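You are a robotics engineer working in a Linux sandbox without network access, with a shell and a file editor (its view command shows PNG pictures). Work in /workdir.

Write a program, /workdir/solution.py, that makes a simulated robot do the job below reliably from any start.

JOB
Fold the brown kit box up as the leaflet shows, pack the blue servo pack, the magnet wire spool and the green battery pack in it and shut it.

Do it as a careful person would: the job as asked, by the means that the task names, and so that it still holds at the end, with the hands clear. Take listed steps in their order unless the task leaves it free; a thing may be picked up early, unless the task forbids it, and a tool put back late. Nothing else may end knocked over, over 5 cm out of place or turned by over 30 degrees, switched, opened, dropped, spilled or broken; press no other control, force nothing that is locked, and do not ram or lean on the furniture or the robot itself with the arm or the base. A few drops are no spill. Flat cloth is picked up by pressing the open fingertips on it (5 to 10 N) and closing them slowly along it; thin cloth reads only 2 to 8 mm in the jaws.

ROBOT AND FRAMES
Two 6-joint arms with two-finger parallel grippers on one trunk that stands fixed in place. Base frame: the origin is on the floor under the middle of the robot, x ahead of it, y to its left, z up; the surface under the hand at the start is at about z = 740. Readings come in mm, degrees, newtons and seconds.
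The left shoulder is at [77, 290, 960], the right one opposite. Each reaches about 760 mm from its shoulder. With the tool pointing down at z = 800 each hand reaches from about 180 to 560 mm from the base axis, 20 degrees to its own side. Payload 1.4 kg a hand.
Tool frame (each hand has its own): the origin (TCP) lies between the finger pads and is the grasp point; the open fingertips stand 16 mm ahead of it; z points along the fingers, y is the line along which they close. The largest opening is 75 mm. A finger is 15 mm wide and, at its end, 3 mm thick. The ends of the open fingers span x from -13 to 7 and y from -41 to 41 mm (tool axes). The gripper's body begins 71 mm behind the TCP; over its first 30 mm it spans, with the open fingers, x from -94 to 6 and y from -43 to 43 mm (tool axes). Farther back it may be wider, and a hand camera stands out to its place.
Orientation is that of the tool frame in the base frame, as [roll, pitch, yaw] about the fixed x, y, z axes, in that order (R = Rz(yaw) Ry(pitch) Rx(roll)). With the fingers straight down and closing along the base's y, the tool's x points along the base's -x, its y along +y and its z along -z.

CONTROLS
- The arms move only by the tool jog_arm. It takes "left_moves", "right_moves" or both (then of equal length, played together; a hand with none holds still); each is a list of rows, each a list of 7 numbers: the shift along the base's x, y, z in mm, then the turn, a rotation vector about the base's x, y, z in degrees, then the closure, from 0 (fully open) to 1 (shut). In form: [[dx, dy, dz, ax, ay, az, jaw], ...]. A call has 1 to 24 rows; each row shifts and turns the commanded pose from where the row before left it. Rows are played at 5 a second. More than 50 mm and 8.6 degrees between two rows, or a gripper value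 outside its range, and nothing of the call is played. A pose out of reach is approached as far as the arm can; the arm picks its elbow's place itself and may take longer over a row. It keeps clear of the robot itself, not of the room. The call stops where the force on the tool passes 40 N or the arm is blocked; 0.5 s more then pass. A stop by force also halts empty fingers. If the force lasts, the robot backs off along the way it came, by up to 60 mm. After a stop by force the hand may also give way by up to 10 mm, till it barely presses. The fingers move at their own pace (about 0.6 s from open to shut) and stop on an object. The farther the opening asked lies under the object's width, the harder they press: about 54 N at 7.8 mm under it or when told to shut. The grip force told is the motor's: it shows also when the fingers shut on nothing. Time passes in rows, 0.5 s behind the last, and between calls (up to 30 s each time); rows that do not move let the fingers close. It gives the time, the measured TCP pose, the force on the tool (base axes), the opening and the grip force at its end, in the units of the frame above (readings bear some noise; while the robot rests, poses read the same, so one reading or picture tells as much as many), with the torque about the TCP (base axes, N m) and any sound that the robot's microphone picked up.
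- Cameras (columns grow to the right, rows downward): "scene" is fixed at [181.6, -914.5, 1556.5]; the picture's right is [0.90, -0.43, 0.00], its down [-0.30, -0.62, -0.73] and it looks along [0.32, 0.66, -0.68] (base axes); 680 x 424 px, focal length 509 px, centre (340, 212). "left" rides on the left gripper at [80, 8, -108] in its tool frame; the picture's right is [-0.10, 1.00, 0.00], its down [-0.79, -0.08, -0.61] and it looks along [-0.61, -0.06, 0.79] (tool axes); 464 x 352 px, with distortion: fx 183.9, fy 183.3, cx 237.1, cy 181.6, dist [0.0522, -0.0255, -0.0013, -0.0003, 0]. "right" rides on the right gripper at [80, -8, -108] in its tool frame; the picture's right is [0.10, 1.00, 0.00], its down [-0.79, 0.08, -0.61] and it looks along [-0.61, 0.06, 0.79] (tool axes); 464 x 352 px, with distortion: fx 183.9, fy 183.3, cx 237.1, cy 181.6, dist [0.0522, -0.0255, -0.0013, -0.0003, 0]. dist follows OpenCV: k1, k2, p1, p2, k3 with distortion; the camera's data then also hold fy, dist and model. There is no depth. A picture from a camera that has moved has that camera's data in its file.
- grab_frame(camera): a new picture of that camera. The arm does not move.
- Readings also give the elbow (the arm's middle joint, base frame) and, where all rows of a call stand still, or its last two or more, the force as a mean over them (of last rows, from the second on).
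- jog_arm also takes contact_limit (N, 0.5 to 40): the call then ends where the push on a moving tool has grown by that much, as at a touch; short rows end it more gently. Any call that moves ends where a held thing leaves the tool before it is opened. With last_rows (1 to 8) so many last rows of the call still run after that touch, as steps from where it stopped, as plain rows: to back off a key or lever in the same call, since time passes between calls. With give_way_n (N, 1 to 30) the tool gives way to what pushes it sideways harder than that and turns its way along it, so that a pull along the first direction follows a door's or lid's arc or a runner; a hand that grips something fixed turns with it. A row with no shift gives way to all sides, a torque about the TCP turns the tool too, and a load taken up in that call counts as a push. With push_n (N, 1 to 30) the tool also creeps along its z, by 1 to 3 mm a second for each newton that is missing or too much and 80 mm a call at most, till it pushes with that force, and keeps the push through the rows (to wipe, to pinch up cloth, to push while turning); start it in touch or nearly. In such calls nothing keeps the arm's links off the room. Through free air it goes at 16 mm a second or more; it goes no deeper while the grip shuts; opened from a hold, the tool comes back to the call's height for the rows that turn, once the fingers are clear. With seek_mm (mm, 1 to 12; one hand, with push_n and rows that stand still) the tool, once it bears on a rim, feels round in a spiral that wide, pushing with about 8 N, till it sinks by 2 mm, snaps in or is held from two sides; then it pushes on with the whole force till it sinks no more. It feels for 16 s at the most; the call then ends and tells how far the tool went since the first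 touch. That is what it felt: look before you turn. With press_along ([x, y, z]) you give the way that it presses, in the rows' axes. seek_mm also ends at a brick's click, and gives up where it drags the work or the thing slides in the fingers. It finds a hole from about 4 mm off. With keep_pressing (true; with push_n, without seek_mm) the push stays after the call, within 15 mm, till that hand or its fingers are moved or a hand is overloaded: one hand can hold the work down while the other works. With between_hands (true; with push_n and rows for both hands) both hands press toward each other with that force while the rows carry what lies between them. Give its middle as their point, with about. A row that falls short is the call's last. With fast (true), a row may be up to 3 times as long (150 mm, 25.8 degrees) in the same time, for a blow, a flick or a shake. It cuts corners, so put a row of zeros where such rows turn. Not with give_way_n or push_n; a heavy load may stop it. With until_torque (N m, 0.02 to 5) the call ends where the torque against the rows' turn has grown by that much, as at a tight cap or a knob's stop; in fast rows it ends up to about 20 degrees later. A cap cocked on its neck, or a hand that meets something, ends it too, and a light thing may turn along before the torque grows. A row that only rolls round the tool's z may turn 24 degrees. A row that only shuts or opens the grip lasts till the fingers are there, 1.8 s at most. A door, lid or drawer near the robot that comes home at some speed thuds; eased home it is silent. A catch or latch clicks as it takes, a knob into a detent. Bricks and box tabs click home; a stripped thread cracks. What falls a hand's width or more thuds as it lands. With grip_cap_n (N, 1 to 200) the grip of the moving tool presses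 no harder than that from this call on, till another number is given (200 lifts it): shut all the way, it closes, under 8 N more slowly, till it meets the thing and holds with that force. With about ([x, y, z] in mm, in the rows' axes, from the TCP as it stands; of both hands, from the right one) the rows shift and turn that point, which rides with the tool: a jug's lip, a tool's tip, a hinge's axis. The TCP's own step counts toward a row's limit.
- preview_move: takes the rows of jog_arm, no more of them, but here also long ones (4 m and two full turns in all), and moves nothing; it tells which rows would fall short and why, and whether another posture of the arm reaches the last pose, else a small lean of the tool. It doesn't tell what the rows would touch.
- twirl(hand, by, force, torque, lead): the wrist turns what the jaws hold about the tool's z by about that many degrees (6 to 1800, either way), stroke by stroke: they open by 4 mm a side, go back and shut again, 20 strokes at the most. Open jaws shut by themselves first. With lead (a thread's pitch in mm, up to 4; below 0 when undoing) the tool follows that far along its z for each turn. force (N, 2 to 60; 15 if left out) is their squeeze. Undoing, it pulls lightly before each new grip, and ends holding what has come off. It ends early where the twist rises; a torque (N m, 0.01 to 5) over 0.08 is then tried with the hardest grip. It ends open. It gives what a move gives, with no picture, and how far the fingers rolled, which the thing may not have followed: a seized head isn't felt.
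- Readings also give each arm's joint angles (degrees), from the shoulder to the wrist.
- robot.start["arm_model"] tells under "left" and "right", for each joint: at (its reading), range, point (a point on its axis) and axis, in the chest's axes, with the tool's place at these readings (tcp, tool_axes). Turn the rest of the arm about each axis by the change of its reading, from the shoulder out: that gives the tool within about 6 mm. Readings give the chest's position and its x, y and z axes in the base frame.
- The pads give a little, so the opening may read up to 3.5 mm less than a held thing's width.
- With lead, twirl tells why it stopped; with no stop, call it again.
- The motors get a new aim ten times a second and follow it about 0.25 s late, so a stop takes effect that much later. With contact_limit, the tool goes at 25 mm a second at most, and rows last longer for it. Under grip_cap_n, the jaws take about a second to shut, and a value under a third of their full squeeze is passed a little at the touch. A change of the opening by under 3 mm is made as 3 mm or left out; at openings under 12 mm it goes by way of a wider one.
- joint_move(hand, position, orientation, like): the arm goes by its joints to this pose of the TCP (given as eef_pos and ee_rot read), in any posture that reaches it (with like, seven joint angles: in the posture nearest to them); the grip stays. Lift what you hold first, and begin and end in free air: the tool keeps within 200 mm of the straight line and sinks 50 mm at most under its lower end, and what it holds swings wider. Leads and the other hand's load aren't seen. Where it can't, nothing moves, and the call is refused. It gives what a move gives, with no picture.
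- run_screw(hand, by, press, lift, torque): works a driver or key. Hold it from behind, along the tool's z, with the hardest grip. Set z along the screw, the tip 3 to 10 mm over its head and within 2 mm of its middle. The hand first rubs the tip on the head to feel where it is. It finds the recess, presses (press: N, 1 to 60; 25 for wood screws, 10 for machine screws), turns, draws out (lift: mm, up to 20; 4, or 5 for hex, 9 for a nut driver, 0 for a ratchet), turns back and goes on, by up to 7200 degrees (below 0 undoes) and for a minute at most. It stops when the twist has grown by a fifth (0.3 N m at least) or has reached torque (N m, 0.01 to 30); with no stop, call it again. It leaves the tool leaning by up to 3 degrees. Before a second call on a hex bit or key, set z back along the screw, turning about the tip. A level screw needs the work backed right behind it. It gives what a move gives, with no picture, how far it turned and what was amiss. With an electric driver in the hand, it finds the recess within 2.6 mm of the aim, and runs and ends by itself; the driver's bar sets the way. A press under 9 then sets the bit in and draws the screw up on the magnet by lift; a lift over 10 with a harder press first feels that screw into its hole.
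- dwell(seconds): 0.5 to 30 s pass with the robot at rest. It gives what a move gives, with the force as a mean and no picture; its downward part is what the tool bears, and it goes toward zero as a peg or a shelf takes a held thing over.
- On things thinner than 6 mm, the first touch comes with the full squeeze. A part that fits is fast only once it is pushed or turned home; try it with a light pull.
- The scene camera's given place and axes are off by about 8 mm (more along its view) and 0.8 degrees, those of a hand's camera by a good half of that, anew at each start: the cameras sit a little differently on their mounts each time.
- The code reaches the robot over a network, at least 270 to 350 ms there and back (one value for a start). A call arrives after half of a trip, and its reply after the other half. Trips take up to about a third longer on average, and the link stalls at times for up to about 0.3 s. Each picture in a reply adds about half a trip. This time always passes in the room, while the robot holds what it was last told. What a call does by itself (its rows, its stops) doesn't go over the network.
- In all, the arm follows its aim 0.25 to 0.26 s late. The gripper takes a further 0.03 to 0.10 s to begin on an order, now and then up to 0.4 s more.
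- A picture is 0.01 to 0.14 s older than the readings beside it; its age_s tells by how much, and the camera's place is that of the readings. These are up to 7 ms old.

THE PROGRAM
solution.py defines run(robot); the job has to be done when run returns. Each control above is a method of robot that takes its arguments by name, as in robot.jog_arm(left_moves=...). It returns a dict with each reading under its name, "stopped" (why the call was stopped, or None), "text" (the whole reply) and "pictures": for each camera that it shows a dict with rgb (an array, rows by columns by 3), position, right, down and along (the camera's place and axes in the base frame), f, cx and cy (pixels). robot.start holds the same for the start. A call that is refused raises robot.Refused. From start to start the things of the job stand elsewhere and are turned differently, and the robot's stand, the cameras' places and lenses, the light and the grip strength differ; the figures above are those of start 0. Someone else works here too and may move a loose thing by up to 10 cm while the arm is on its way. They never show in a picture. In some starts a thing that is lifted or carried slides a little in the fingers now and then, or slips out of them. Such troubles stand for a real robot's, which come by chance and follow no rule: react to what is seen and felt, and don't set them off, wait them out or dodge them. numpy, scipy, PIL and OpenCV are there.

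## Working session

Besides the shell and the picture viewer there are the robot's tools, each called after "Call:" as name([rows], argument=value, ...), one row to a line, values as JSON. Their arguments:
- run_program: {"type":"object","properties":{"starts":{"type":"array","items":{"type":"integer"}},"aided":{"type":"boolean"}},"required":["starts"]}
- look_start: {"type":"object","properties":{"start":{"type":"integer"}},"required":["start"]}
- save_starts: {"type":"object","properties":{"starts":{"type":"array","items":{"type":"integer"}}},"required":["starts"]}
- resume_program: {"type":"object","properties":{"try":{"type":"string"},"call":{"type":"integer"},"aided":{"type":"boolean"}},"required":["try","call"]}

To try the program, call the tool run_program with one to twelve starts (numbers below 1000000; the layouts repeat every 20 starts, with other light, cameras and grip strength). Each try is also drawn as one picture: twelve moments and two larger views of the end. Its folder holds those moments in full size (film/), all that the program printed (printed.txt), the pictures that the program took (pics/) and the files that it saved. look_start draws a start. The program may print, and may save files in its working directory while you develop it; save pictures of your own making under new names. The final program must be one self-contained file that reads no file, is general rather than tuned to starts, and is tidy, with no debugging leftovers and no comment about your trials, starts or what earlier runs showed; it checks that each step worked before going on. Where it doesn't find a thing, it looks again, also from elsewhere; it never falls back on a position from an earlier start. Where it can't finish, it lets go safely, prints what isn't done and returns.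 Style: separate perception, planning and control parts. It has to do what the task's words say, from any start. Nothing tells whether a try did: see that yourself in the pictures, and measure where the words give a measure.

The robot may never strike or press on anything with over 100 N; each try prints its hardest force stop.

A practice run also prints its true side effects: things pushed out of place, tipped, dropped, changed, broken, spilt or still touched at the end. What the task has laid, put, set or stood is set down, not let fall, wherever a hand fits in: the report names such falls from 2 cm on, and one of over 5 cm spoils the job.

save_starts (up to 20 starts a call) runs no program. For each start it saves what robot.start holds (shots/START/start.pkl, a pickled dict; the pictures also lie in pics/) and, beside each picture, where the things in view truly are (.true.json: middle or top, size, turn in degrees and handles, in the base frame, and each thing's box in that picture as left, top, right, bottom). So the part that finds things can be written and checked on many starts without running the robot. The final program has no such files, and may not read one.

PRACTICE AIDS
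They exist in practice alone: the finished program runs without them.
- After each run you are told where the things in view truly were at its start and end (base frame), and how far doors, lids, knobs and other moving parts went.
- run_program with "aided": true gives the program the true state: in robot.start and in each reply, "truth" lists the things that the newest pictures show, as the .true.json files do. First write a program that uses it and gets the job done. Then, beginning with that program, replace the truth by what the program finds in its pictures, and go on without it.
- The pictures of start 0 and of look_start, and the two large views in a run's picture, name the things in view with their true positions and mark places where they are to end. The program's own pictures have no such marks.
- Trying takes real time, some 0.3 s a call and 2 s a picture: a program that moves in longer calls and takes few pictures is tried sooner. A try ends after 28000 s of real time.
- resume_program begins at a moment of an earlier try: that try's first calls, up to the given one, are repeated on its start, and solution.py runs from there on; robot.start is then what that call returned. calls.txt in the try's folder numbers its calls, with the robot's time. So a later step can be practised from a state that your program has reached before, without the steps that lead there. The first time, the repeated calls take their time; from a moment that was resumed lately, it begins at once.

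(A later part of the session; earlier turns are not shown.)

```bash
cd /workdir; cat /tmp/h3.py; echo; python /tmp/h3.py 083 2>&1 | cut -c1-220 | head -70
```

```text
import sys; sys.path.insert(0,'/workdir/dev')
from data import *
for s in (15,17,18,3,6,9,10,16,19,0,1,13):
    d=glob.glob('/workdir/runs/%03d_start%d'%(int(sys.argv[1]),s))[0]; log=pickle.load(open(d+'/log.pkl','rb')); L=open(d+'/out.txt').read().splitlines()
    P=[int(l.split('/')[0]) for l in L if 'PRESS_HOME' in l]; ch=Chain('left',pickle.load(open(d+'/snap_2.pkl','rb'))['cams']['left'][0])
    for p0 in P:
        l=[x for x in L if ' see l' in x and int(x.split('/')[0])<p0 and 'NONE' not in x][-1]; m=re.search(r'\((-?\d+),(-?\d+),(-?\d+)\) z([-+]\d+)',l); x,y,yaw,z=map(float,m.groups()); f=Frame(vec(x,y,740+z),yaw)
        o=[]
        for i in (p0-1,p0,p0+1):
            r=log[i][2]; p,a=ch.tcp(Chain('left').joints(*read_pose(r,'left'))); A=f.axes.T@a
            o.append('w%.1f G%.0f %s lean%.0f roll%.0f'%(r['left_gripper_width'],r['left_finger_force'],f.from_base(p+a@FINGERTIP).round(0),np.degrees(np.arctan2(-A[1,2],-A[2,2])),np.degrees(np.arctan2(-A[0,2],-A[2,2]))))
        ok=any(log[i][2].get('heard') for i in range(p0,p0+5))
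        print(s,p0,'OK ' if ok else '-- ',' | '.join(o))
        if ok: break

15 260 OK  w11.1 G23 [-48.  74.  22.] lean-2 roll0 | w8.5 G30 [-48.  75.  21.] lean-2 roll0 | w9.0 G9 [-58.  73.  15.] lean-2 roll25
17 251 --  w15.1 G27 [-51.  71.  24.] lean0 roll7 | w12.2 G25 [-51.  72.  24.] lean0 roll7 | w10.7 G4 [-60.  73.  13.] lean1 roll25
17 312 OK  w11.6 G17 [-52.  72.  23.] lean-0 roll0 | w8.4 G37 [-52.  74.  21.] lean-1 roll0 | w8.4 G36 [-62.  72.  16.] lean0 roll25
18 241 OK  w14.5 G26 [-56.  71.  25.] lean0 roll0 | w10.9 G27 [-56.  72.  24.] lean0 roll0 | w9.2 G8 [-66.  73.  11.] lean0 roll26
3 201 OK  w14.0 G24 [-53.  70.  24.] lean1 roll1 | w10.8 G25 [-53.  72.  23.] lean0 roll1 | w9.4 G5 [-60.  71.  13.] lean0 roll24
6 243 --  w13.0 G28 [-50.  70.  25.] lean1 roll11 | w9.8 G28 [-50.  72.  23.] lean0 roll11 | w9.4 G8 [-54.  71.  21.] lean2 roll23
6 320 OK  w11.8 G21 [-53.  72.  20.] lean-0 roll0 | w8.4 G28 [-54.  73.  18.] lean-0 roll0 | w9.0 G12 [-61.  72.  11.] lean1 roll25
9 343 OK  w8.4 G51 [-55.  75.   8.] lean-1 roll-6 | w8.6 G31 [-55.  75.   8.] lean-1 roll-6 | w9.6 G10 [-45.  80.   1.] lean-2 roll20
10 306 --  w17.1 G26 [-54.  68.  36.] lean2 roll-0 | w12.9 G26 [-53.  71.  35.] lean1 roll-0 | w12.6 G8 [-35.  64.  -4.] lean3 roll18
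10 389 OK  w11.2 G22 [-52.  72.  22.] lean1 roll-0 | w8.4 G28 [-52.  73.  22.] lean0 roll-0 | w9.8 G5 [-42.  69.  -5.] lean1 roll19
16 247 OK  w12.9 G27 [-51.  71.  25.] lean-0 roll0 | w10.4 G26 [-51.  72.  23.] lean-0 roll0 | w9.6 G5 [-60.  73.  12.] lean-0 roll25
19 244 OK  w12.8 G25 [-54.  70.  25.] lean0 roll0 | w11.0 G26 [-54.  71.  24.] lean0 roll0 | w9.8 G5 [-64.  72.  10.] lean1 roll25
0 228 --  w16.1 G29 [-53.  67.  23.] lean1 roll1 | w12.7 G25 [-53.  69.  23.] lean1 roll1 | w11.2 G4 [-62.  71.  14.] lean1 roll25
0 267 OK  w10.5 G8 [-52.  73.  17.] lean-1 roll0 | w8.4 G32 [-52.  74.  15.] lean-1 roll-0 | w9.3 G10 [-59.  74.  11.] lean-1 roll24
1 270 --  w12.9 G26 [-53.  68.  34.] lean2 roll1 | w11.4 G26 [-53.  69.  32.] lean2 roll1 | w11.1 G8 [-60.  69.  12.] lean2 roll25
1 309 --  w17.1 G26 [-53.  69.  37.] lean1 roll1 | w8.4 G28 [-52.  73.  16.] lean-0 roll1 | w9.3 G11 [-49.  74.  17.] lean-2 roll22
1 379 OK  w12.0 G16 [-47.  70.  24.] lean0 roll-1 | w8.4 G30 [-47.  72.  22.] lean0 roll-1 | w9.0 G32 [-59.  71.  17.] lean2 roll27
13 400 OK  w12.6 G25 [-53.  71.  22.] lean-0 roll-0 | w8.5 G26 [-53.  73.  20.] lean-0 roll-0 | w8.9 G10 [-62.  77.  16.] lean-1 roll25
```

```bash
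cd /workdir; cat /tmp/h2.py; echo; python /tmp/h2.py 083 2>&1 | cut -c1-250 | head -70; cat src/b_kin.py
```

```text
import sys; sys.path.insert(0,'/workdir/dev')
from data import *
for s in (15,17,18,3,6,9,10,16,19,0,1,13):
    d=glob.glob('/workdir/runs/%03d_start%d'%(int(sys.argv[1]),s))[0]; log=pickle.load(open(d+'/log.pkl','rb')); L=open(d+'/out.txt').read().splitlines()
    P=[int(l.split('/')[0]) for l in L if 'PRESS_HOME' in l]
    cmd={h:read_pose(log[0][2],h) for h in HANDS}; T={}
    for i,(k,kw,r) in enumerate(log):
        T.update({tname(t['name']):t for t in r.get('truth',[])})
        if k=='joint_move': cmd[kw['hand']]=(vec(*kw['position']),Rotation.from_euler('xyz',kw['orientation'],degrees=True).as_matrix())
        if k!='jog_arm': continue
        m=re.search(r'row (\d+)',r['stopped'] or ''); n=int(m.group(1)) if m else 99
        for h in HANDS:
            for row in (kw.get(h+'_moves') or [])[:n]: cmd[h]=(cmd[h][0]+row[:3],turn(vec(*row[3:6]))@cmd[h][1])
        if any(p<i<=p+2 for p in P[:2]) and (i-1 in P or not log[i-1][2].get('stopped')):
            p,a=read_pose(r,'left'); b=T['floor']; f=Frame(vec(*b['centre'][:2],740),wrap(b['yaw']+180))
            print(s,i,'lead',(cmd['left'][0]-p).round(0),'%.0f'%norm(cmd['left'][0]-p),'rot %.0f'%norm(turn_of(cmd['left'][1]@a.T)),'F',vec(*r['left_contact_force']).round(0),'heel',f.from_base(p+a@HEEL).round(0),'w%.1f'%r['left_gripper_width'],r.get('heard') or '',(r['stopped'] or '')[11:60].replace('(left hand): the ',''),'box x%.0f'%f.origin[0])
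        if r['stopped']: cmd={h:read_pose(r,h) for h in HANDS}

15 261 lead [-46.  19. -66.] 83 rot 10 F [ 2. -2. 29.] heel [56. 68. 42.] w9.0   box x422
15 262 lead [-47.  18. -63.] 81 rot 10 F [-1.  1. 27.] heel [56. 68. 40.] w14.0 click, click  box x422
17 252 lead [-50.  22. -67.] 86 rot 11 F [-3.  1. 29.] heel [56. 60. 38.] w10.7   box x413
17 253 lead [-50.  22. -67.] 86 rot 11 F [ 1.  0. 30.] heel [57. 61. 38.] w14.8   box x413
17 313 lead [-50.  22. -74.] 92 rot 11 F [11. -3. 29.] heel [55. 60. 41.] w8.4   box x425
17 314 lead [-49.  22. -71.] 89 rot 11 F [ 4. -0. 29.] heel [54. 60. 38.] w14.2   box x425
18 242 lead [-41.  35. -77.] 94 rot 11 F [ 6. -4. 30.] heel [57. 64. 40.] w9.2 click, click  box x354
18 243 lead [-41.  34. -77.] 93 rot 11 F [ 2. -2. 29.] heel [56. 65. 39.] w14.2   box x354
3 202 lead [-41.  29. -56.] 75 rot 10 F [ 2. -3. 28.] heel [55. 51. 42.] w9.4 click, click  box x352
3 203 lead [-41.  28. -55.] 75 rot 10 F [ 1. -2. 28.] heel [55. 52. 41.] w13.6   box x352
3 221 lead [-42.  30. -60.] 79 rot 10 F [11. -5. 29.] heel [58. 52. 43.] w8.8   box x352
3 222 lead [-41.  28. -57.] 76 rot 9 F [ 3. -2. 28.] heel [57. 53. 40.] w14.0   box x352
6 244 lead [-51.  37. -85.] 105 rot 14 F [-4.  3.  4.] heel [59. 66. 53.] w9.4  row 20 arm was blocked; the comm box x391
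6 321 lead [-47.  33. -77.] 96 rot 12 F [ 6. -5. 30.] heel [57. 66. 40.] w9.0   box x388
6 322 lead [-46.  33. -75.] 94 rot 12 F [ 3. -2. 30.] heel [56. 66. 38.] w14.2 click, click  box x388
9 344 lead [-66.  18. -63.] 93 rot 16 F [ 7. -2. 27.] heel [50. 69. 38.] w9.6   box x436
9 345 lead [-70.  21. -72.] 103 rot 17 F [-1.  2.  5.] heel [54. 70. 48.] w14.4 click, click row 2 arm was blocked (hand on s box x436
9 379 lead [-40.  21. -67.] 81 rot 9 F [ 9. -3. 30.] heel [56. 71. 38.] w9.1   box x421
9 380 lead [-40.  20. -67.] 80 rot 9 F [ 4. -0. 31.] heel [57. 72. 37.] w13.9   box x420
10 307 lead [-69.  46. -71.] 109 rot 20 F [ 6. -3. 26.] heel [63. 56. 43.] w12.6   box x425
10 308 lead [-73.  46. -77.] 116 rot 21 F [-8.  5.  2.] heel [67. 59. 50.] w22.8  row 2 arm was blocked (hand on s box x425
10 390 lead [-61.  40. -71.] 102 rot 17 F [-1.  1. 27.] heel [60. 58. 39.] w9.8 click, click  box x425
10 391 lead [-65.  41. -81.] 111 rot 18 F [-10.   6.   3.] heel [63. 59. 50.] w13.6  row 1 arm was blocked (hand on s box x425
16 248 lead [-51.  15. -63.] 82 rot 11 F [ 5. -1. 28.] heel [56. 73. 39.] w9.6 click, click  box x426
16 249 lead [-50.  15. -62.] 81 rot 11 F [-0.  0. 27.] heel [57. 72. 38.] w13.6   box x426
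16 278 lead [-50.  14. -72.] 89 rot 10 F [12. -5. 31.] heel [55. 71. 40.] w8.8   box x421
16 279 lead [-53.  15. -79.] 96 rot 11 F [-1. -0.  5.] heel [58. 70. 48.] w13.8  row 2 force on the tool passed i box x421
19 245 lead [-49.  15. -63.] 81 rot 11 F [ 1. -1. 28.] heel [53. 68. 40.] w9.8 click, click  box x420
19 246 lead [-49.  15. -62.] 81 rot 11 F [ 2. -0. 28.] heel [53. 68. 39.] w13.8   box x420
0 229 lead [-42.  32. -63.] 82 rot 11 F [-2.  1. 31.] heel [56. 70. 41.] w11.2   box x360
0 230 lead [-43.  31. -63.] 83 rot 11 F [ 1. -2. 31.] heel [56. 71. 41.] w14.3   box x360
0 268 lead [-46.  24. -61.] 80 rot 11 F [ 0. -1. 28.] heel [57. 70. 40.] w9.3   box x372
0 269 lead [-45.  25. -61.] 79 rot 11 F [-1.  0. 28.] heel [57. 71. 39.] w14.3 click, click  box x372
1 271 lead [-46.  39. -73.] 94 rot 13 F [ 3. -3. 30.] heel [57. 60. 40.] w11.1   box x374
1 272 lead [-49.  40. -83.] 104 rot 14 F [-2.  1.  5.] heel [61. 60. 52.] w14.1  row 3 arm was blocked (hand on s box x374
1 310 lead [-56.  32. -73.] 97 rot 14 F [-3.  3.  5.] heel [60. 58. 52.] w9.3  row 19 arm was blocked; the comm box x384
13 401 lead [-40.  20. -51.] 68 rot 9 F [ 1.  1. 29.] heel [59. 72. 44.] w8.9   box x377
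13 402 lead [-40.  18. -49.] 65 rot 9 F [-0.  2. 28.] heel [58. 74. 41.] w14.1 click, click  box x377

# =====================================================================================================
# The arms: kinematics, compliance and the room they take up.  All of it works on stacks of poses.
# =====================================================================================================

HANDS = ("left", "right")
SHOULDER = {"left": vec(60, 300, 960), "right": vec(60, -300, 960)}
WRIST_TO_TCP = vec(44, 0, 166.25)
UPPER_ARM, FOREARM, WRIST_LINK = vec(0, 0, 264), vec(-60, 0, 245), vec(0, 0, 74)
JOINT_LOW, JOINT_HIGH = vec(-140, -88, 2, -88, -88, -118), vec(140, 118, 175, 88, 88, 118)
JOINT_STIFFNESS = vec(76, 76, 76, 13, 13, 10)       # N m / rad
JOINT_FRICTION = vec(0.25, 1.2, 0.8, 0.9, 0.55, 0.5)  # lag in degrees
FINGERTIP, HEEL = vec(4, 0, 16), vec(-93, 0, -60)
FULL_GAP = 75.0
SHELF_FRONT, SHELF_BOTTOM, SHELF_TOP = 160.0, 792.0, 864.0

# Balls that outline an arm: link (0 tool, 1 and 2 wrist, 3 forearm, 4 upper arm), centre in its axes, radius.
BALL_PAIRS = [(0, -5, 40, 29, 6), (0, 6, 51, -29, 6), (0, 1, 60, -66, 5), (0, -54, 55, -28, 3), (0, -95, 14, -101, 3),
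              (0, -52, 63, -76, 3), (0, -91, 59, -59, 5), (0, -21, 30, -23, 6), (2, -84, 20, -4, 12),
              (2, -9, 19, -71, 29), (3, -15, 27, -12, 21), (3, 63, 21, -242, 37), (3, 15, 42, -215, 40)]
BALL_SINGLES = [(0, -16, 7, -115, 17), (0, -44, -2, -92, 10), (0, 95, 2, -125, 10), (0, 39, -4, -127, 4),
                (0, 90, -4, -107, 4), (0, -89, 8, -62, 8), (1, -3, 1, 12, 30), (1, -4, -1, -15, 29), (2, 11, 0, 32, 21),
                (2, -68, 0, 11, 29), (2, -67, -1, -21, 31), (2, 0, 0, -58, 46), (2, -39, 0, -29, 31),
                (3, -13, 1, 6, 32), (3, -2, 0, -32, 43), (3, 0, 0, -89, 35), (3, 0, 0, -135, 32), (3, 0, 0, -185, 30),
                (4, 3, 0, -54, 45), (4, 2, 1, -110, 36)]
BALLS = np.vstack([BALL_PAIRS, np.multiply(BALL_PAIRS, [1, 1, -1, 1, 1]), BALL_SINGLES]).astype(float)
BEHIND_FINGERS = (BALLS[:, 0] > 0) | (BALLS[:, 3] < -50)
BALL_REACH = (BALLS[:, 4:] + BALLS[:, 4]).astype(np.float32)


class Chain:
    """The kinematics of one arm.  q are joint angles as the motors read them; the true ones differ by offsets."""

    def __init__(self, hand, offsets=0.0):
        self.hand, self.shoulder, self.offsets = hand, SHOULDER[hand], offsets

    def joints(self, position, axes):
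        return self.solve(position, axes)[0]

    def solve(self, position, axes):
        """Joint angles for TCP poses, and roughly how many mm are left to the end of the arm's range.  That ends short of
        the straight arm, where the joints' friction reads as a great force."""
        wrist = position - apply(axes, WRIST_TO_TCP) - self.shoulder
        swing = heading(wrist)
        m = turn(Z, -swing) @ axes
        pitch = np.degrees(np.arctan2(m[..., 0, 2], m[..., 2, 2])) % 360
        r = norm(wrist[..., :2]) - 20 - WRIST_LINK[2] * sin(pitch)
        z = wrist[..., 2] - WRIST_LINK[2] * cos(pitch)
        upper, fore = norm(UPPER_ARM), norm(FOREARM)
        bend = np.arccos(np.clip((r * r + z * z - upper ** 2 - fore ** 2) / (2 * upper * fore), -1, 1))
        lift = np.degrees(np.arctan2(r, z) - np.arctan2(fore * np.sin(bend), upper + fore * np.cos(bend)))
        elbow = np.degrees(bend + np.arctan2(-FOREARM[0], FOREARM[2]))
        q = np.stack([swing, lift, elbow, pitch - lift - elbow, -np.degrees(np.arcsin(np.clip(m[..., 1, 2], -1, 1))),
                      np.degrees(np.arctan2(m[..., 1, 0], m[..., 1, 1]))], -1) - self.offsets
        stretch = np.interp(upper + fore - np.hypot(r, z), (-500, 0, 8, 24, 500), (-500, -16, -10, 14, 500))
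        return q, np.minimum(stretch, joint_room(q))

    def links(self, q):
        """Places and axes of the six joints' links, from the shoulder out."""
        q = q + self.offsets
        axes = [turn(Z, q[..., 0])]
        for axis, k in ((Y, 1), (Y, 2), (Y, 3), (X, 4), (Z, 5)):
            axes.append(axes[-1] @ turn(axis, q[..., k]))
        places = [self.shoulder + 0 * q[..., :3]]
        for link, offset in zip(axes, (20 * X, UPPER_ARM, FOREARM, WRIST_LINK, ZERO)):
            places.append(places[-1] + apply(link, offset))
        return places, axes

    def tcp(self, q):
        places, axes = self.links(q)
        return places[5] + apply(axes[5], WRIST_TO_TCP), axes[5]

    def deflection(self, q, point, force, torque=ZERO):
        """How far the joints' aim has to lie beyond q for the hand to push with this force at this place."""
        places, axes = self.links(q)
        torques = [np.sum(link[..., k] * (np.cross(point - place, force) + torque), -1)
                   for place, link, k in zip(places, axes, (2, 1, 1, 1, 0, 2))]
        return np.degrees(np.stack(torques, -1) / 1000 / JOINT_STIFFNESS)

    def balls(self, q):
        places, axes = self.links(q)
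        origins = np.stack([places[5] + apply(axes[5], WRIST_TO_TCP), places[4], places[4], places[3], places[2]], -2)
        link = BALLS[:, 0].astype(int)
        return origins[..., link, :] + apply(np.stack(axes[:0:-1], -3)[..., link, :, :], BALLS[:, 1:4])


def joint_room(q):
    return 2 * np.minimum(q - JOINT_LOW, JOINT_HIGH - q).min(-1)


def read_pose(reading, hand):
    return vec(*reading[hand + "_eef_pos"]), Rotation.from_euler("xyz", reading[hand + "_ee_rot"], degrees=True).as_matrix()


def room_to_shelf(centres):
    ahead = np.maximum(centres[..., 0] - SHELF_FRONT, -20)
    beside = np.maximum(centres[..., 2] - SHELF_TOP, SHELF_BOTTOM - centres[..., 2])
    gap = np.where(beside > 0, np.hypot(np.maximum(ahead, 0), beside), np.maximum(ahead, beside))
    return (gap - BALLS[:, 4]).min(-1)


def room_between(a, b):
    """Between the balls of two arms; their last centimetre counts threefold."""
    a, b = ((centres - SHOULDER["left"]).astype(np.float32) for centres in (a, b))
    square = (a * a).sum(-1)[..., :, None] + (b * b).sum(-1)[..., None, :] - 2 * a @ np.swapaxes(b, -1, -2)
    gap = (np.sqrt(np.abs(square)) - BALL_REACH).min((-1, -2))
    return np.minimum(gap - 8, 3 * (gap - 10))
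```

```bash
cd /workdir; cat src/a_geom.py | head -40; grep -n "MOST_LEAD\|^CARD\|^HOVER\|LEAST_ROOM\|FAIR_ROOM" src/*.py | head -20; cat dev/ed.py; cat dev/dry.py
```

```text
"""Fold the kit box, pack the three parts in it and shut it.

Units are mm, degrees and newtons.  The box frame has its origin on the table under the middle of the box's
floor; its x points to the far side wall and its y to the front (the wall that is rolled over).
"""
import re
from dataclasses import dataclass, field
from functools import reduce

import cv2
import numpy as np
from scipy.optimize import least_squares
from scipy.spatial.transform import Rotation

# =====================================================================================================
# Geometry
# =====================================================================================================

TABLE_Z = 740.0
X, Y, Z = np.eye(3)
ZERO = np.zeros(3)
DOWN = np.diag([-1.0, 1.0, -1.0])


class Failed(Exception):
    """A step of the job could not be done."""


def vec(*values):
    return np.array(values, float)


def cos(angle):
    return np.cos(np.radians(angle))


def sin(angle):
    return np.sin(np.radians(angle))


src/c_box.py:7:CARD = 2.7
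src/e1_room.py:7:HOVER = 72.0           # height at which a fingertip clears the walls
src/e1_room.py:8:AMPLE_ROOM, FAIR_ROOM, LEAST_ROOM = 24.0, 10.0, -12.0
src/e1_room.py:9:MOST_LEAD = 110.0      # the robot takes an aim much farther from the tool than this for a blocked arm
src/e1_room.py:116:    rooms = [reach + 10, joint_room(aim), *room_to_shelf(balls), AMPLE_ROOM + (MOST_LEAD - 15 - lead) / 4, 12 + 2 * clearance]
src/e1_room.py:170:    if rate_stations(site, steps, here)[0] >= FAIR_ROOM:
src/e1_room.py:203:    return route if room > LEAST_ROOM else None
src/e1_room.py:211:    return [pose for pose, room, balls in rated if min(room - 8, room_between(balls[1], other) + 4) > FAIR_ROOM]
src/f1_ctrl.py:118:        self.aim = (*self.nominal.tcp(q + self.lag + push * min(1, MOST_LEAD / (lead + 1))), self.closure)
src/f1_ctrl.py:222:        if reach < LEAST_ROOM - 10 or route is None:
src/g_job.py:153:            if stance.room < LEAST_ROOM:
src/g_job.py:191:            if free.hand in step.hands and free.room > min(choose(self.site(), step).room - 4, FAIR_ROOM):
src/g_job.py:197:            others = [stance for stance in others if stance.room > FAIR_ROOM]
src/g_job.py:215:            keep = arm and choose(self.site(), c, [arm.hand]).room > FAIR_ROOM
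src/g_job.py:345:            if stance.room < LEAST_ROOM:
def sub(path, old, new):
    path='/workdir/src/'+path+'.py'; s=open(path).read(); assert s.count(old)==1,(path,old,s.count(old)); open(path,'w').write(s.replace(old,new))
def between(path, a, b, new):
    path='/workdir/src/'+path+'.py'; s=open(path).read(); i=s.index(a); j=s.index(b,i) if b else len(s); open(path,'w').write(s[:i]+new+s[j:])
"""dry run of solution.py on an ideal fake robot with a crude renderer: catches exceptions, and shows the plans"""
import sys,pickle,os,numpy as np
sys.path.insert(0,'/workdir/dev')
from lay import layout
G={}; exec(open('/workdir/solution.py').read(),G); globals().update({k:v for k,v in G.items() if k[0]!='_'})
class Fake:
    class Refused(Exception): pass
    def __init__(s,i):
        s.start=pickle.load(open(f'/workdir/shots/{i}/start.pkl','rb')); s.r={k:v for k,v in s.start.items() if k not in('arm_model','pictures')}; s.r['stopped']=None; s.r['time_s']=0
    def jog_arm(s,left_moves=None,right_moves=None,**kw):
        for h,m in (('left',left_moves),('right',right_moves)):
            for row in m or []:
                assert np.isfinite(row).all() and norm(row[:3])<=50 and norm(row[3:6])<=8.6 and 0<=row[6]<=1
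                p,a=read_pose(s.r,h); s.r[h+'_eef_pos']=list(p+row[:3]); s.r[h+'_ee_rot']=list(Rotation.from_matrix(turn(row[3:6])@a).as_euler('xyz',degrees=True)); s.r[h+'_gripper_width']=max(75*(1-row[6]),WIDTH[0])
        s.r['time_s']+=.2*len(left_moves or right_moves)+.9
        return dict(s.r)
    def joint_move(s,hand,position,orientation): s.r[hand+'_eef_pos']=position; s.r[hand+'_ee_rot']=orientation; return dict(s.r)
    def grab_frame(s,camera): s.r['time_s']+=.6; return dict(pictures={camera:s.start['pictures'][camera]})
    def dwell(s,seconds): return dict(s.r)
WIDTH=[2]
def fake_survey(w,scene,pictures):
    T=layout(I); b=T['brown kit box']; w.frame=Frame(vec(*b['centre'][:2],740),wrap(b['yaw']+180))
    w.places={p:Frame(vec(*T[p.name]['centre'][:2],740),T[p.name].get('yaw',0)) for p in PARTS}
    rx,ry=RED[I]; x,y=CELLS[...,0],CELLS[...,1]
    w.clutter=[Slab((x<rx-155)|(np.hypot(x-rx,y-ry)<100)|(np.hypot(x-rx-258,y-ry-13)<105)|((y<ry-657)&(x>rx-62)),CLUTTER_HEIGHT)]
    for h in HANDS: w.latest[h]=pictures[h][0].tint(Palette.learn(pictures[h]))
    return True
def fake_see(w,hand):
    if w.other_cases: w.angles,w.doubts=max(map(w.folds,({},*w.other_cases)),key=lambda c:c[0].sum()); w.other_cases=[]
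    for k in np.flatnonzero(w.doubts>KNOWN): w.angles[k]+=FIX.get(PANEL_NAMES[k],0)*(w.angles[k]>20)
    w.doubts=np.minimum(w.doubts,2); w.drift=2; return w.frame
FIX={'far side':3,'near side':3,'far wing':3,'near wing':3,**{e.panel:1 for e in EARS}}
RED={0:(295,352),1:(295,301),2:(345,402),3:(295,352),4:(295,301),5:(345,352),6:(345,301),7:(295,301),8:(295,402),9:(395,401),10:(395,302),11:(345,402),12:(295,402),13:(395,402),14:(295,452),15:(345,352),16:(345,452),17:(345,402),18:(295,251),19:(345,452)}
Watch.survey=fake_survey; Watch.see_box=fake_see; Watch.see_parts=lambda w,h,ps:{p:w.place_of(p) for p in ps}
_pu=Hands.pick_up
def pu(h,arm,part,pose,span):
    WIDTH[0]=span; r=_pu(h,arm,part,pose,span); WIDTH[0]=2; return r
Hands.pick_up=pu
_tf=Hands.tuck_front
def tf(*a):
    WIDTH[0]=8; r=_tf(*a); WIDTH[0]=2; return r
Hands.tuck_front=tf
os.makedirs('/tmp/dry',exist_ok=True); so=sys.stdout
for I in eval(sys.argv[1]) if sys.argv[1:] else [15]:
    G['NT'].clear(); os.makedirs('/tmp/dry/%d'%I,exist_ok=True); os.chdir('/tmp/dry/%d'%I); G['run'](Fake(I)); sys.stdout=so
    L=open('out.txt').read().splitlines(); print(I,' | '.join(re.sub(r'station \S+ -> | \d+s$','',l.split(' ',1)[1]) for l in L if any(k in l for k in('station','ABORT','STOP','FAILED','end ',)) or (' room ' in l and float(l.split(' room ')[1].split()[0])<8))+'  t='+L[-1].split()[0])
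    if any('CRASH' in l for l in L): print('\n'.join(L[-7:])); break
```

```bash
cd /workdir; cat src/e1_room.py src/d4_table.py; sed -n '/class Part/,$p' src/c_box.py
```

```text
# =====================================================================================================
# Planning: room for the arms
# =====================================================================================================

HOVER = 72.0           # height at which a fingertip clears the walls
AMPLE_ROOM, FAIR_ROOM, LEAST_ROOM = 24.0, 10.0, -12.0
MOST_LEAD = 110.0      # the robot takes an aim much farther from the tool than this for a blocked arm
REST = {"left": (vec(290, 345, 925), tool_axes(0)), "right": (vec(290, -345, 925), tool_axes(0))}
NOTHING = np.zeros((0, 3))


def other_hand(hand):
    return "left" if hand == "right" else "right"


@dataclass
class Site:
    """The arms, the frame in which poses are given, and what is in the way."""
    chains: dict
    frame: Frame
    slabs: list


@dataclass
class Pose:
    """A point of the hand at a place, where it pushes with a force.  load outlines a part between the jaws."""
    place: np.ndarray
    axes: np.ndarray
    point: np.ndarray
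    gap: float = 0.0
    force: np.ndarray = None
    load: np.ndarray = None

    @property
    def push(self):
        return ZERO if self.force is None else self.force

    def raised(self, height):
        return Pose(self.place * vec(1, 1, 0) + height * Z, self.axes, self.point, self.gap)

    def backed(self, way):
        """Drawn back along the fingers."""
        return Pose(self.place - way * self.axes[..., 2], self.axes, self.point, self.gap)

    def tool(self, frame):
        """The TCP's pose in the base frame."""
        return frame.to_base(self.place - apply(self.axes, self.point)), frame.axes @ self.axes

    def moved(self, old, new):
        """This pose of the old frame, given in the new one."""
        return Pose(new.from_base(old.to_base(self.place)), turn(Z, old.yaw - new.yaw) @ self.axes, self.point, self.gap)


@dataclass
class Stance:
    """A hand, the values chosen for its step, the room that is left, and the balls that its arm passes through."""
    hand: str
    values: tuple
    room: float
    balls: np.ndarray


class Step:
    """Something that a hand does.  poses(kind, *values) lists poses that it passes through; each value has a range
    (least, best, most, the room that it is worth to stay at the best)."""
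    hands, kinds, ranges = HANDS, (0, 180), ()

    def poses(self, kind, *values):
        raise NotImplementedError

    def obstacles(self, frame):
        """What only gets in the way while the step lasts."""
        return []

    def cost(self, values):
        low, best, high, worth = vec(*self.ranges).T
        return (worth * ((values - best) / np.maximum(high - best, best - low)) ** 2).sum(-1)


def finger_point(axes, direction, gap):
    """The tip (tool frame) of the finger that stands on this side of the hand."""
    side = np.sign(np.sum(axes[..., 1] * direction, -1))
    return FINGERTIP + side[..., None] * Y * gap / 2


def finger_outline(gap):
    """Points on the wedge-shaped fingers, in the tool frame; the first two are their tips."""
    return vec(*[FINGERTIP + side * (gap / 2 + 2) * Y for side in (-1, 1)],
               *[(7 - share * 1.15 * h, side * (gap / 2 + back * (3 + 0.36 * h)), 16 - h)
                 for share, step in ((0, 14), (0.5, 14), (1, 4)) for h in range(14, 87, step) for side in (-1, 1) for back in (0, 1)])


def room_to_slabs(slabs, points, radii=0.0):
    return reduce(np.minimum, [(slab.room(points) - radii).min(-1) for slab in slabs], np.full(points.shape[:-2], 99.0))


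def arm_clearance(slabs, position, axes, outline, balls):
    """How far an arm and the outline of its hand stay from the slabs and, but for the fingertips, from the table."""
    points = np.concatenate([position[..., None, :] + outline @ np.swapaxes(axes, -1, -2), balls[..., BEHIND_FINGERS, :]], -2)
    radii = np.r_[np.zeros(len(outline)), BALLS[BEHIND_FINGERS, 4]]
    return np.minimum(room_to_slabs(slabs, points, radii), (points[..., 2] - radii - TABLE_Z)[..., 2:].min(-1))


def assess(site, hand, pose):
    """The room that a pose leaves, and the balls that outline the arm as it is aimed and as it stands."""
    chain, (position, axes) = site.chains[hand], pose.tool(site.frame)
    q, reach = chain.solve(position, axes)
    aim = q + chain.deflection(q, site.frame.to_base(pose.place), apply(site.frame.axes, pose.push))
    balls = chain.balls(np.stack([aim, q]))
    clearance = arm_clearance(site.slabs, position, axes, finger_outline(pose.gap), balls[1])
    if pose.load is not None:
        clearance = np.minimum(clearance, room_to_slabs(site.slabs, site.frame.to_base(pose.load)))
    lead = norm(chain.tcp(aim)[0] - position)
    rooms = [reach + 10, joint_room(aim), *room_to_shelf(balls), AMPLE_ROOM + (MOST_LEAD - 15 - lead) / 4, 12 + 2 * clearance]
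    return np.min(rooms, 0), balls


def room_for(site, step, hand, kind, values, avoid=()):
    """The room that a step leaves for a stack of values; avoid lists the other arm's balls in its poses."""
    rooms, balls = zip(*[assess(site, hand, pose) for pose in step.poses(kind, *values.T)])
    rooms += tuple(room_between(own, other[:, None]).min(0) for own in balls for other in avoid)
    return np.minimum(reduce(np.minimum, rooms), AMPLE_ROOM)


def choose(site, step, hands=None, avoid=()):
    """The stance that suits a step best."""
    site = Site(site.chains, site.frame, site.slabs + step.obstacles(site.frame))
    low, _, high, _ = vec(*step.ranges).T
    options = [(*search(lambda values: room_for(site, step, hand, kind, values, avoid) - step.cost(values), low, high, 20 + 20 * len(low)),
                hand, kind) for hand in hands or step.hands for kind in step.kinds]
    found, _, hand, kind = max(options, key=lambda option: option[1])
    values = (kind, *map(np.asarray, found))
    return Stance(hand, values, room_for(site, step, hand, kind, found[None], avoid)[0],
                  np.array([assess(site, hand, pose)[1] for pose in step.poses(*values)]))


def rate_stations(site, steps, stations):
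    """How well the worst of some steps could be done with the box at each station (x, y, yaw)."""
    site = Site(site.chains, station_frame(stations), site.slabs)
    merits = [np.full(len(stations), AMPLE_ROOM)]
    for step in steps:
        low, _, high, _ = vec(*step.ranges).T
        shares = np.stack([np.arange(12) / 11, (np.arange(12) * 0.382 + 0.5) % 1], -1)
        values = low + (high - low) * shares[:, ::-1][:, -len(low):]
        merits.append(np.max([room_for(site, step, hand, kind, values) - step.cost(values)
                              for hand in step.hands for kind in step.kinds], (0, 2)))
    return np.min(merits, 0)


def station_frame(stations):
    return Frame((stations * vec(1, 1, 0) + TABLE_Z * Z)[..., None, :], stations[..., 2:])


def choose_station(site, outline, steps, later=()):
    """A frame to which the box can be slid, with more room for steps and if it may be for later ones; None if
    it is best left where it is."""
    here = np.r_[site.frame.origin[:2], site.frame.yaw][None]

    def free(stations, count):
        path = site.frame.toward(station_frame(stations), vec(0, 0.25, 0.5, 0.75, 1)[:, None, None])
        rooms = np.array([room_to_slabs([slab], path.to_base(outline)) for slab in site.slabs])
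        return stations[((rooms.min(1) > np.minimum(rooms[:, 0], 2) - 3) & (rooms[:, -1] > 2)).all(0)][:count]

    def merit(stations):
        way = site.frame.apart(station_frame(stations))[:, 0]
        return rate_stations(site, steps, stations) + 0.3 * np.maximum(rate_stations(site, later, stations), -10) - way / 80

    if rate_stations(site, steps, here)[0] >= FAIR_ROOM:
        return None
    random = np.random.default_rng(0)
    stations = np.vstack([here, free(random.uniform((280, -130, -25), (440, 160, 35), (4000, 3)), 70)])
    best = stations[np.argsort(-merit(stations))[:5]]
    stations = np.vstack([here, best, free(best[random.integers(len(best), size=300)] + random.normal(size=(300, 3)) * (10, 14, 4), 45)])
    merits = merit(stations)
    x, y, yaw = stations[merits.argmax()]
    return Frame(vec(x, y, TABLE_Z), yaw) if merits.max() > merits[0] + 3 else None


def plan_route(site, hand, start, goal, other, outline):
    """Postures that lead from start to goal, over the slabs and around the other arm's balls; None if there are
    none.  outline holds the points of the fingers and of what they carry."""
    chain, lifts = site.chains[hand], np.arange(0, 170, 12.0)
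    rest = chain.joints(*REST[hand])
    routes = []
    for via in ([], [(start + goal + 2 * rest) / 4], [np.r_[(goal + rest)[:3] / 2, goal[3:]]], [rest]):
        corners = [start, *via, goal]
        position, axes = chain.tcp(np.vstack([np.linspace(a, b, 14, endpoint=False) for a, b in zip(corners, corners[1:])] + [goal]))
        way = np.r_[0, np.cumsum(norm(np.diff(position, axis=0)))]
        q, reach = chain.solve(position + scaled(Z, lifts)[:, None], axes)
        balls = chain.balls(q)
        clearance = arm_clearance(site.slabs, position + scaled(Z, lifts)[:, None], axes, outline, balls)
        wanted = 4 + 14 * ramp(np.minimum(way, way[-1] - way), 10, 70)
        rooms = np.min([reach + 18, room_between(balls, other), room_to_shelf(balls) + 4, 12 + 2 * (clearance - wanted)], 0)
        needed = lifts[np.minimum(rooms, 12).argmax(0)]
        lift = (needed - 0.8 * np.maximum(np.abs(way - way[:, None]) - 15, 0)).max(1)
        room = rooms[np.searchsorted(lifts, lift - 1), np.arange(len(way))][2:-2].min()
        routes.append((min(room, 12) - way[-1] / 300, room, np.vstack([chain.joints(position + scaled(Z, lift), axes), goal])))
        if room >= 12:
            break
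    _, room, route = max(routes, key=lambda option: option[0])
    return route if room > LEAST_ROOM else None


def viewpoints(site, hand, spot, other):
    """Poses from which a hand's camera can look at a spot."""
    poses = [Pose(spot * vec(1, 1, 0) + apply(turn(Z, yaw), vec(-back, 0, height)), tool_axes(yaw), FINGERTIP, FULL_GAP)
             for yaw in range(-140, 141, 40) for back, height in ((0, 105), (80, 125), (60, 205))]
    rated = [(pose, *assess(site, hand, pose)) for pose in poses]
    return [pose for pose, room, balls in rated if min(room - 8, room_between(balls[1], other) + 4) > FAIR_ROOM]


# =====================================================================================================
# Perception: the parts, and what else stands on the table
# =====================================================================================================

CELL = 4.0
CELLS = np.stack(np.meshgrid(np.arange(80, 860, CELL), np.arange(-600, 600, CELL), [TABLE_Z]), -1)[:, :, 0]
CLUTTER_HEIGHT = 65.0
PART_FOUND = 0.55


def find_part(picture, eye, part):
    """The frame of the part's likeliest place in a picture, and how well it fits there (1 at best)."""
    way, low, high = part.hue
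    colour = (ramp(picture.hue @ way, low, high) * ramp(np.abs(picture.hue @ vec(way[1], -way[0])), 0.45, 0.3)).astype(np.float32)
    height, (places, normals) = part.size[2], part.outline()

    def merit(values):
        def at(image, points):
            return sample(image, picture.project(eye, points))

        spin, centre = turn(Z, values[:, 2])[:, None], (values * vec(1, 1, 0) + TABLE_Z * Z)[:, None]
        foot, out = centre + apply(spin, places), apply(spin, normals)
        faces = ((eye.place - foot) * out).sum(-1) > 0
        rim = foot - part.bevel * out + scaled(Z, np.where(faces, 1, height - part.bevel))
        seen = at(picture.clear, rim)
        if part.round:
            top = foot + height * Z
            band = (at(colour, foot - 2 * out + 7 * Z) - at(colour, foot + 3 * out)) * faces
            hub = np.tanh((at(picture.light, top - 12 * out) - at(picture.light, centre + height * Z)) / 0.7)
            fit = 0.7 * band + 0.45 * hub + 0.2 * (at(picture.table, top - 3 * out) - at(colour, top - 3 * out))
        else:
            fit = sum(at(colour, rim - margin * out) - at(colour, rim + margin * out) for margin in (2, 5)) / 2
        return (fit * seen).sum(-1) / np.maximum(seen.sum(-1), 0.7 * len(places))

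    coloured = sample(colour, picture.project(eye, CELLS + height / 2 * Z)) > 0.5
    _, _, stats, centres = cv2.connectedComponentsWithStats(coloured.astype(np.uint8))
    blobs = [CELLS[0, 0] + CELL * vec(*centre, 0) for centre, area in zip(centres, stats[:, 4] * CELL ** 2) if 100 < area < 9000]
    finds = [search(merit, (x - 28, y - 28, -100), (x + 28, y + 28, 100), 320, 6) for x, y, _ in blobs]
    (x, y, yaw), fit = max(finds, key=lambda find: find[1], default=(ZERO, 0.0))
    return Frame(vec(x, y, TABLE_Z), yaw), fit


def patch(points, margin=0):
    """The cells that the hull of some points covers."""
    mask = np.zeros(CELLS.shape[:2], np.uint8)
    corners = np.round((points - CELLS[0, 0])[:, :2] / CELL).astype(np.int32)
    cv2.fillConvexPoly(mask, cv2.convexHull(corners), 1)
    return cv2.dilate(mask, disc(margin)) > 0


def disc(radius):
    return cv2.getStructuringElement(cv2.MORPH_ELLIPSE, (2 * round(radius / CELL) + 1,) * 2)


class Slab:
    """Something that stands on some cells of the table, or hangs over them, up to a height.  Reaching into thin
    walls counts double, as it can't go deep."""

    def __init__(self, cells, top, bottom=-999.0, thin=False):
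        outside, inside = (cv2.distanceTransform(mask.astype(np.uint8), cv2.DIST_L2, 5) for mask in (~cells, cells))
        self.distance = np.minimum(CELL * (outside - inside + cells - 0.5) * (1 + thin * cells), 999).astype(np.float32)
        self.top, self.bottom = TABLE_Z + top, TABLE_Z + bottom

    def room(self, points):
        beside = sample(self.distance - 99, (points - CELLS[0, 0])[..., :2] / CELL) + 99
        above = np.maximum(points[..., 2] - self.top, self.bottom - points[..., 2])
        return np.hypot(np.maximum(beside, 0), np.maximum(above, 0)) + np.minimum(np.maximum(beside, above), 0)


def box_slabs(frame, angles, panels=ALL_PANELS):
    """The standing panels, in layers."""
    points = Shape(angles).rim_points()
    slabs = []
    for low, high in zip((12, 60, 90, 120, 150), (60, 90, 120, 150, 300)):
        layers = [points[(RIMS.panel == number) & (points[:, 2] > low)] for number in panels]
        layers = [layer for layer in layers if len(layer)]
        if layers:
            top = min(np.vstack(layers)[:, 2].max(), high)
            slabs.append(Slab(np.any([patch(frame.to_base(layer), 4) for layer in layers], 0), top, thin=low < 50))
    return slabs


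def find_clutter(views, frame, parts):
    """All cells but those of the free stretch of table round the blank.  views are pictures with their eyes."""
    blank = Shape(np.zeros(len(PANELS))).rim_points()
    blank = np.any([patch(frame.to_base(blank[RIMS.panel == number]), 8) for number in ALL_PANELS], 0)
    free = [blank] + [patch(place.origin[None], 56) for place in parts]
    for picture, eye in views:
        steep = norm(CELLS - eye.place) < 2.6 * (eye.place[2] - TABLE_Z)
        free.append(steep & (sample(picture.table * picture.clear, picture.project(eye, CELLS)) > 0.6))
    free = cv2.morphologyEx(np.any(free, 0).astype(np.uint8), cv2.MORPH_CLOSE, disc(4))
    labels = cv2.connectedComponents(cv2.morphologyEx(free, cv2.MORPH_OPEN, disc(20)))[1]
    return Slab(labels != np.bincount(labels[blank]).argmax(), CLUTTER_HEIGHT)
class Part:
    """A thing to be packed: its length, width and height, the way that its hue leads off the table's (with the
    span from none to all of it), and its place and heading in the box."""
    name: str
    size: tuple
    hue: tuple
    berth: Frame
    round: bool = False
    bevel: float = 0.0

    def outline(self):
        """Points round its foot, and their outward normals."""
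        if self.round:
            normals = apply(turn(Z, np.arange(0, 360, 15.0)), X)
            return normals * self.size[0] / 2, normals
        sides = [(way * (normal + share * along), way * normal) for normal, along in ((X, Y), (Y, X)) for way in (-1, 1)
                 for share in np.linspace(-0.85, 0.85, 6)]
        places, normals = map(np.array, zip(*sides))
        return places * self.size / 2, normals

    def fits_at(self, place):
        """Whether it lies in the box at this place, clear of where the wings and the flap come down."""
        return (np.abs(place.to_base(self.outline()[0])[:, :2] + (0, 5)) < (79, 70)).all()

    def like(self, place, other):
        """The same place of the part, by the heading that is nearest to another's."""
        return Frame(place.origin, other.yaw + wrap(place.yaw - other.yaw, 180) * (not self.round))

    def span(self, facing):
        """Its width between jaws that are turned to it by this angle."""
        return self.size[0] if facing % 180 else self.size[1]


PARTS = [Part("blue servo pack", (66, 44, 24), ((-1, -0.3), 0.15, 0.55), Frame(vec(-31, -30, CARD), 0)),
         Part("magnet wire spool", (48, 48, 23), ((1, 0), 0.6, 1.0), Frame(vec(41, -2, CARD), 0), True),
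         Part("green battery pack", (60, 32, 22), ((-0.2, 1), 0.1, 0.4), Frame(vec(-32, 26, CARD), 0), bevel=1.5)]
```

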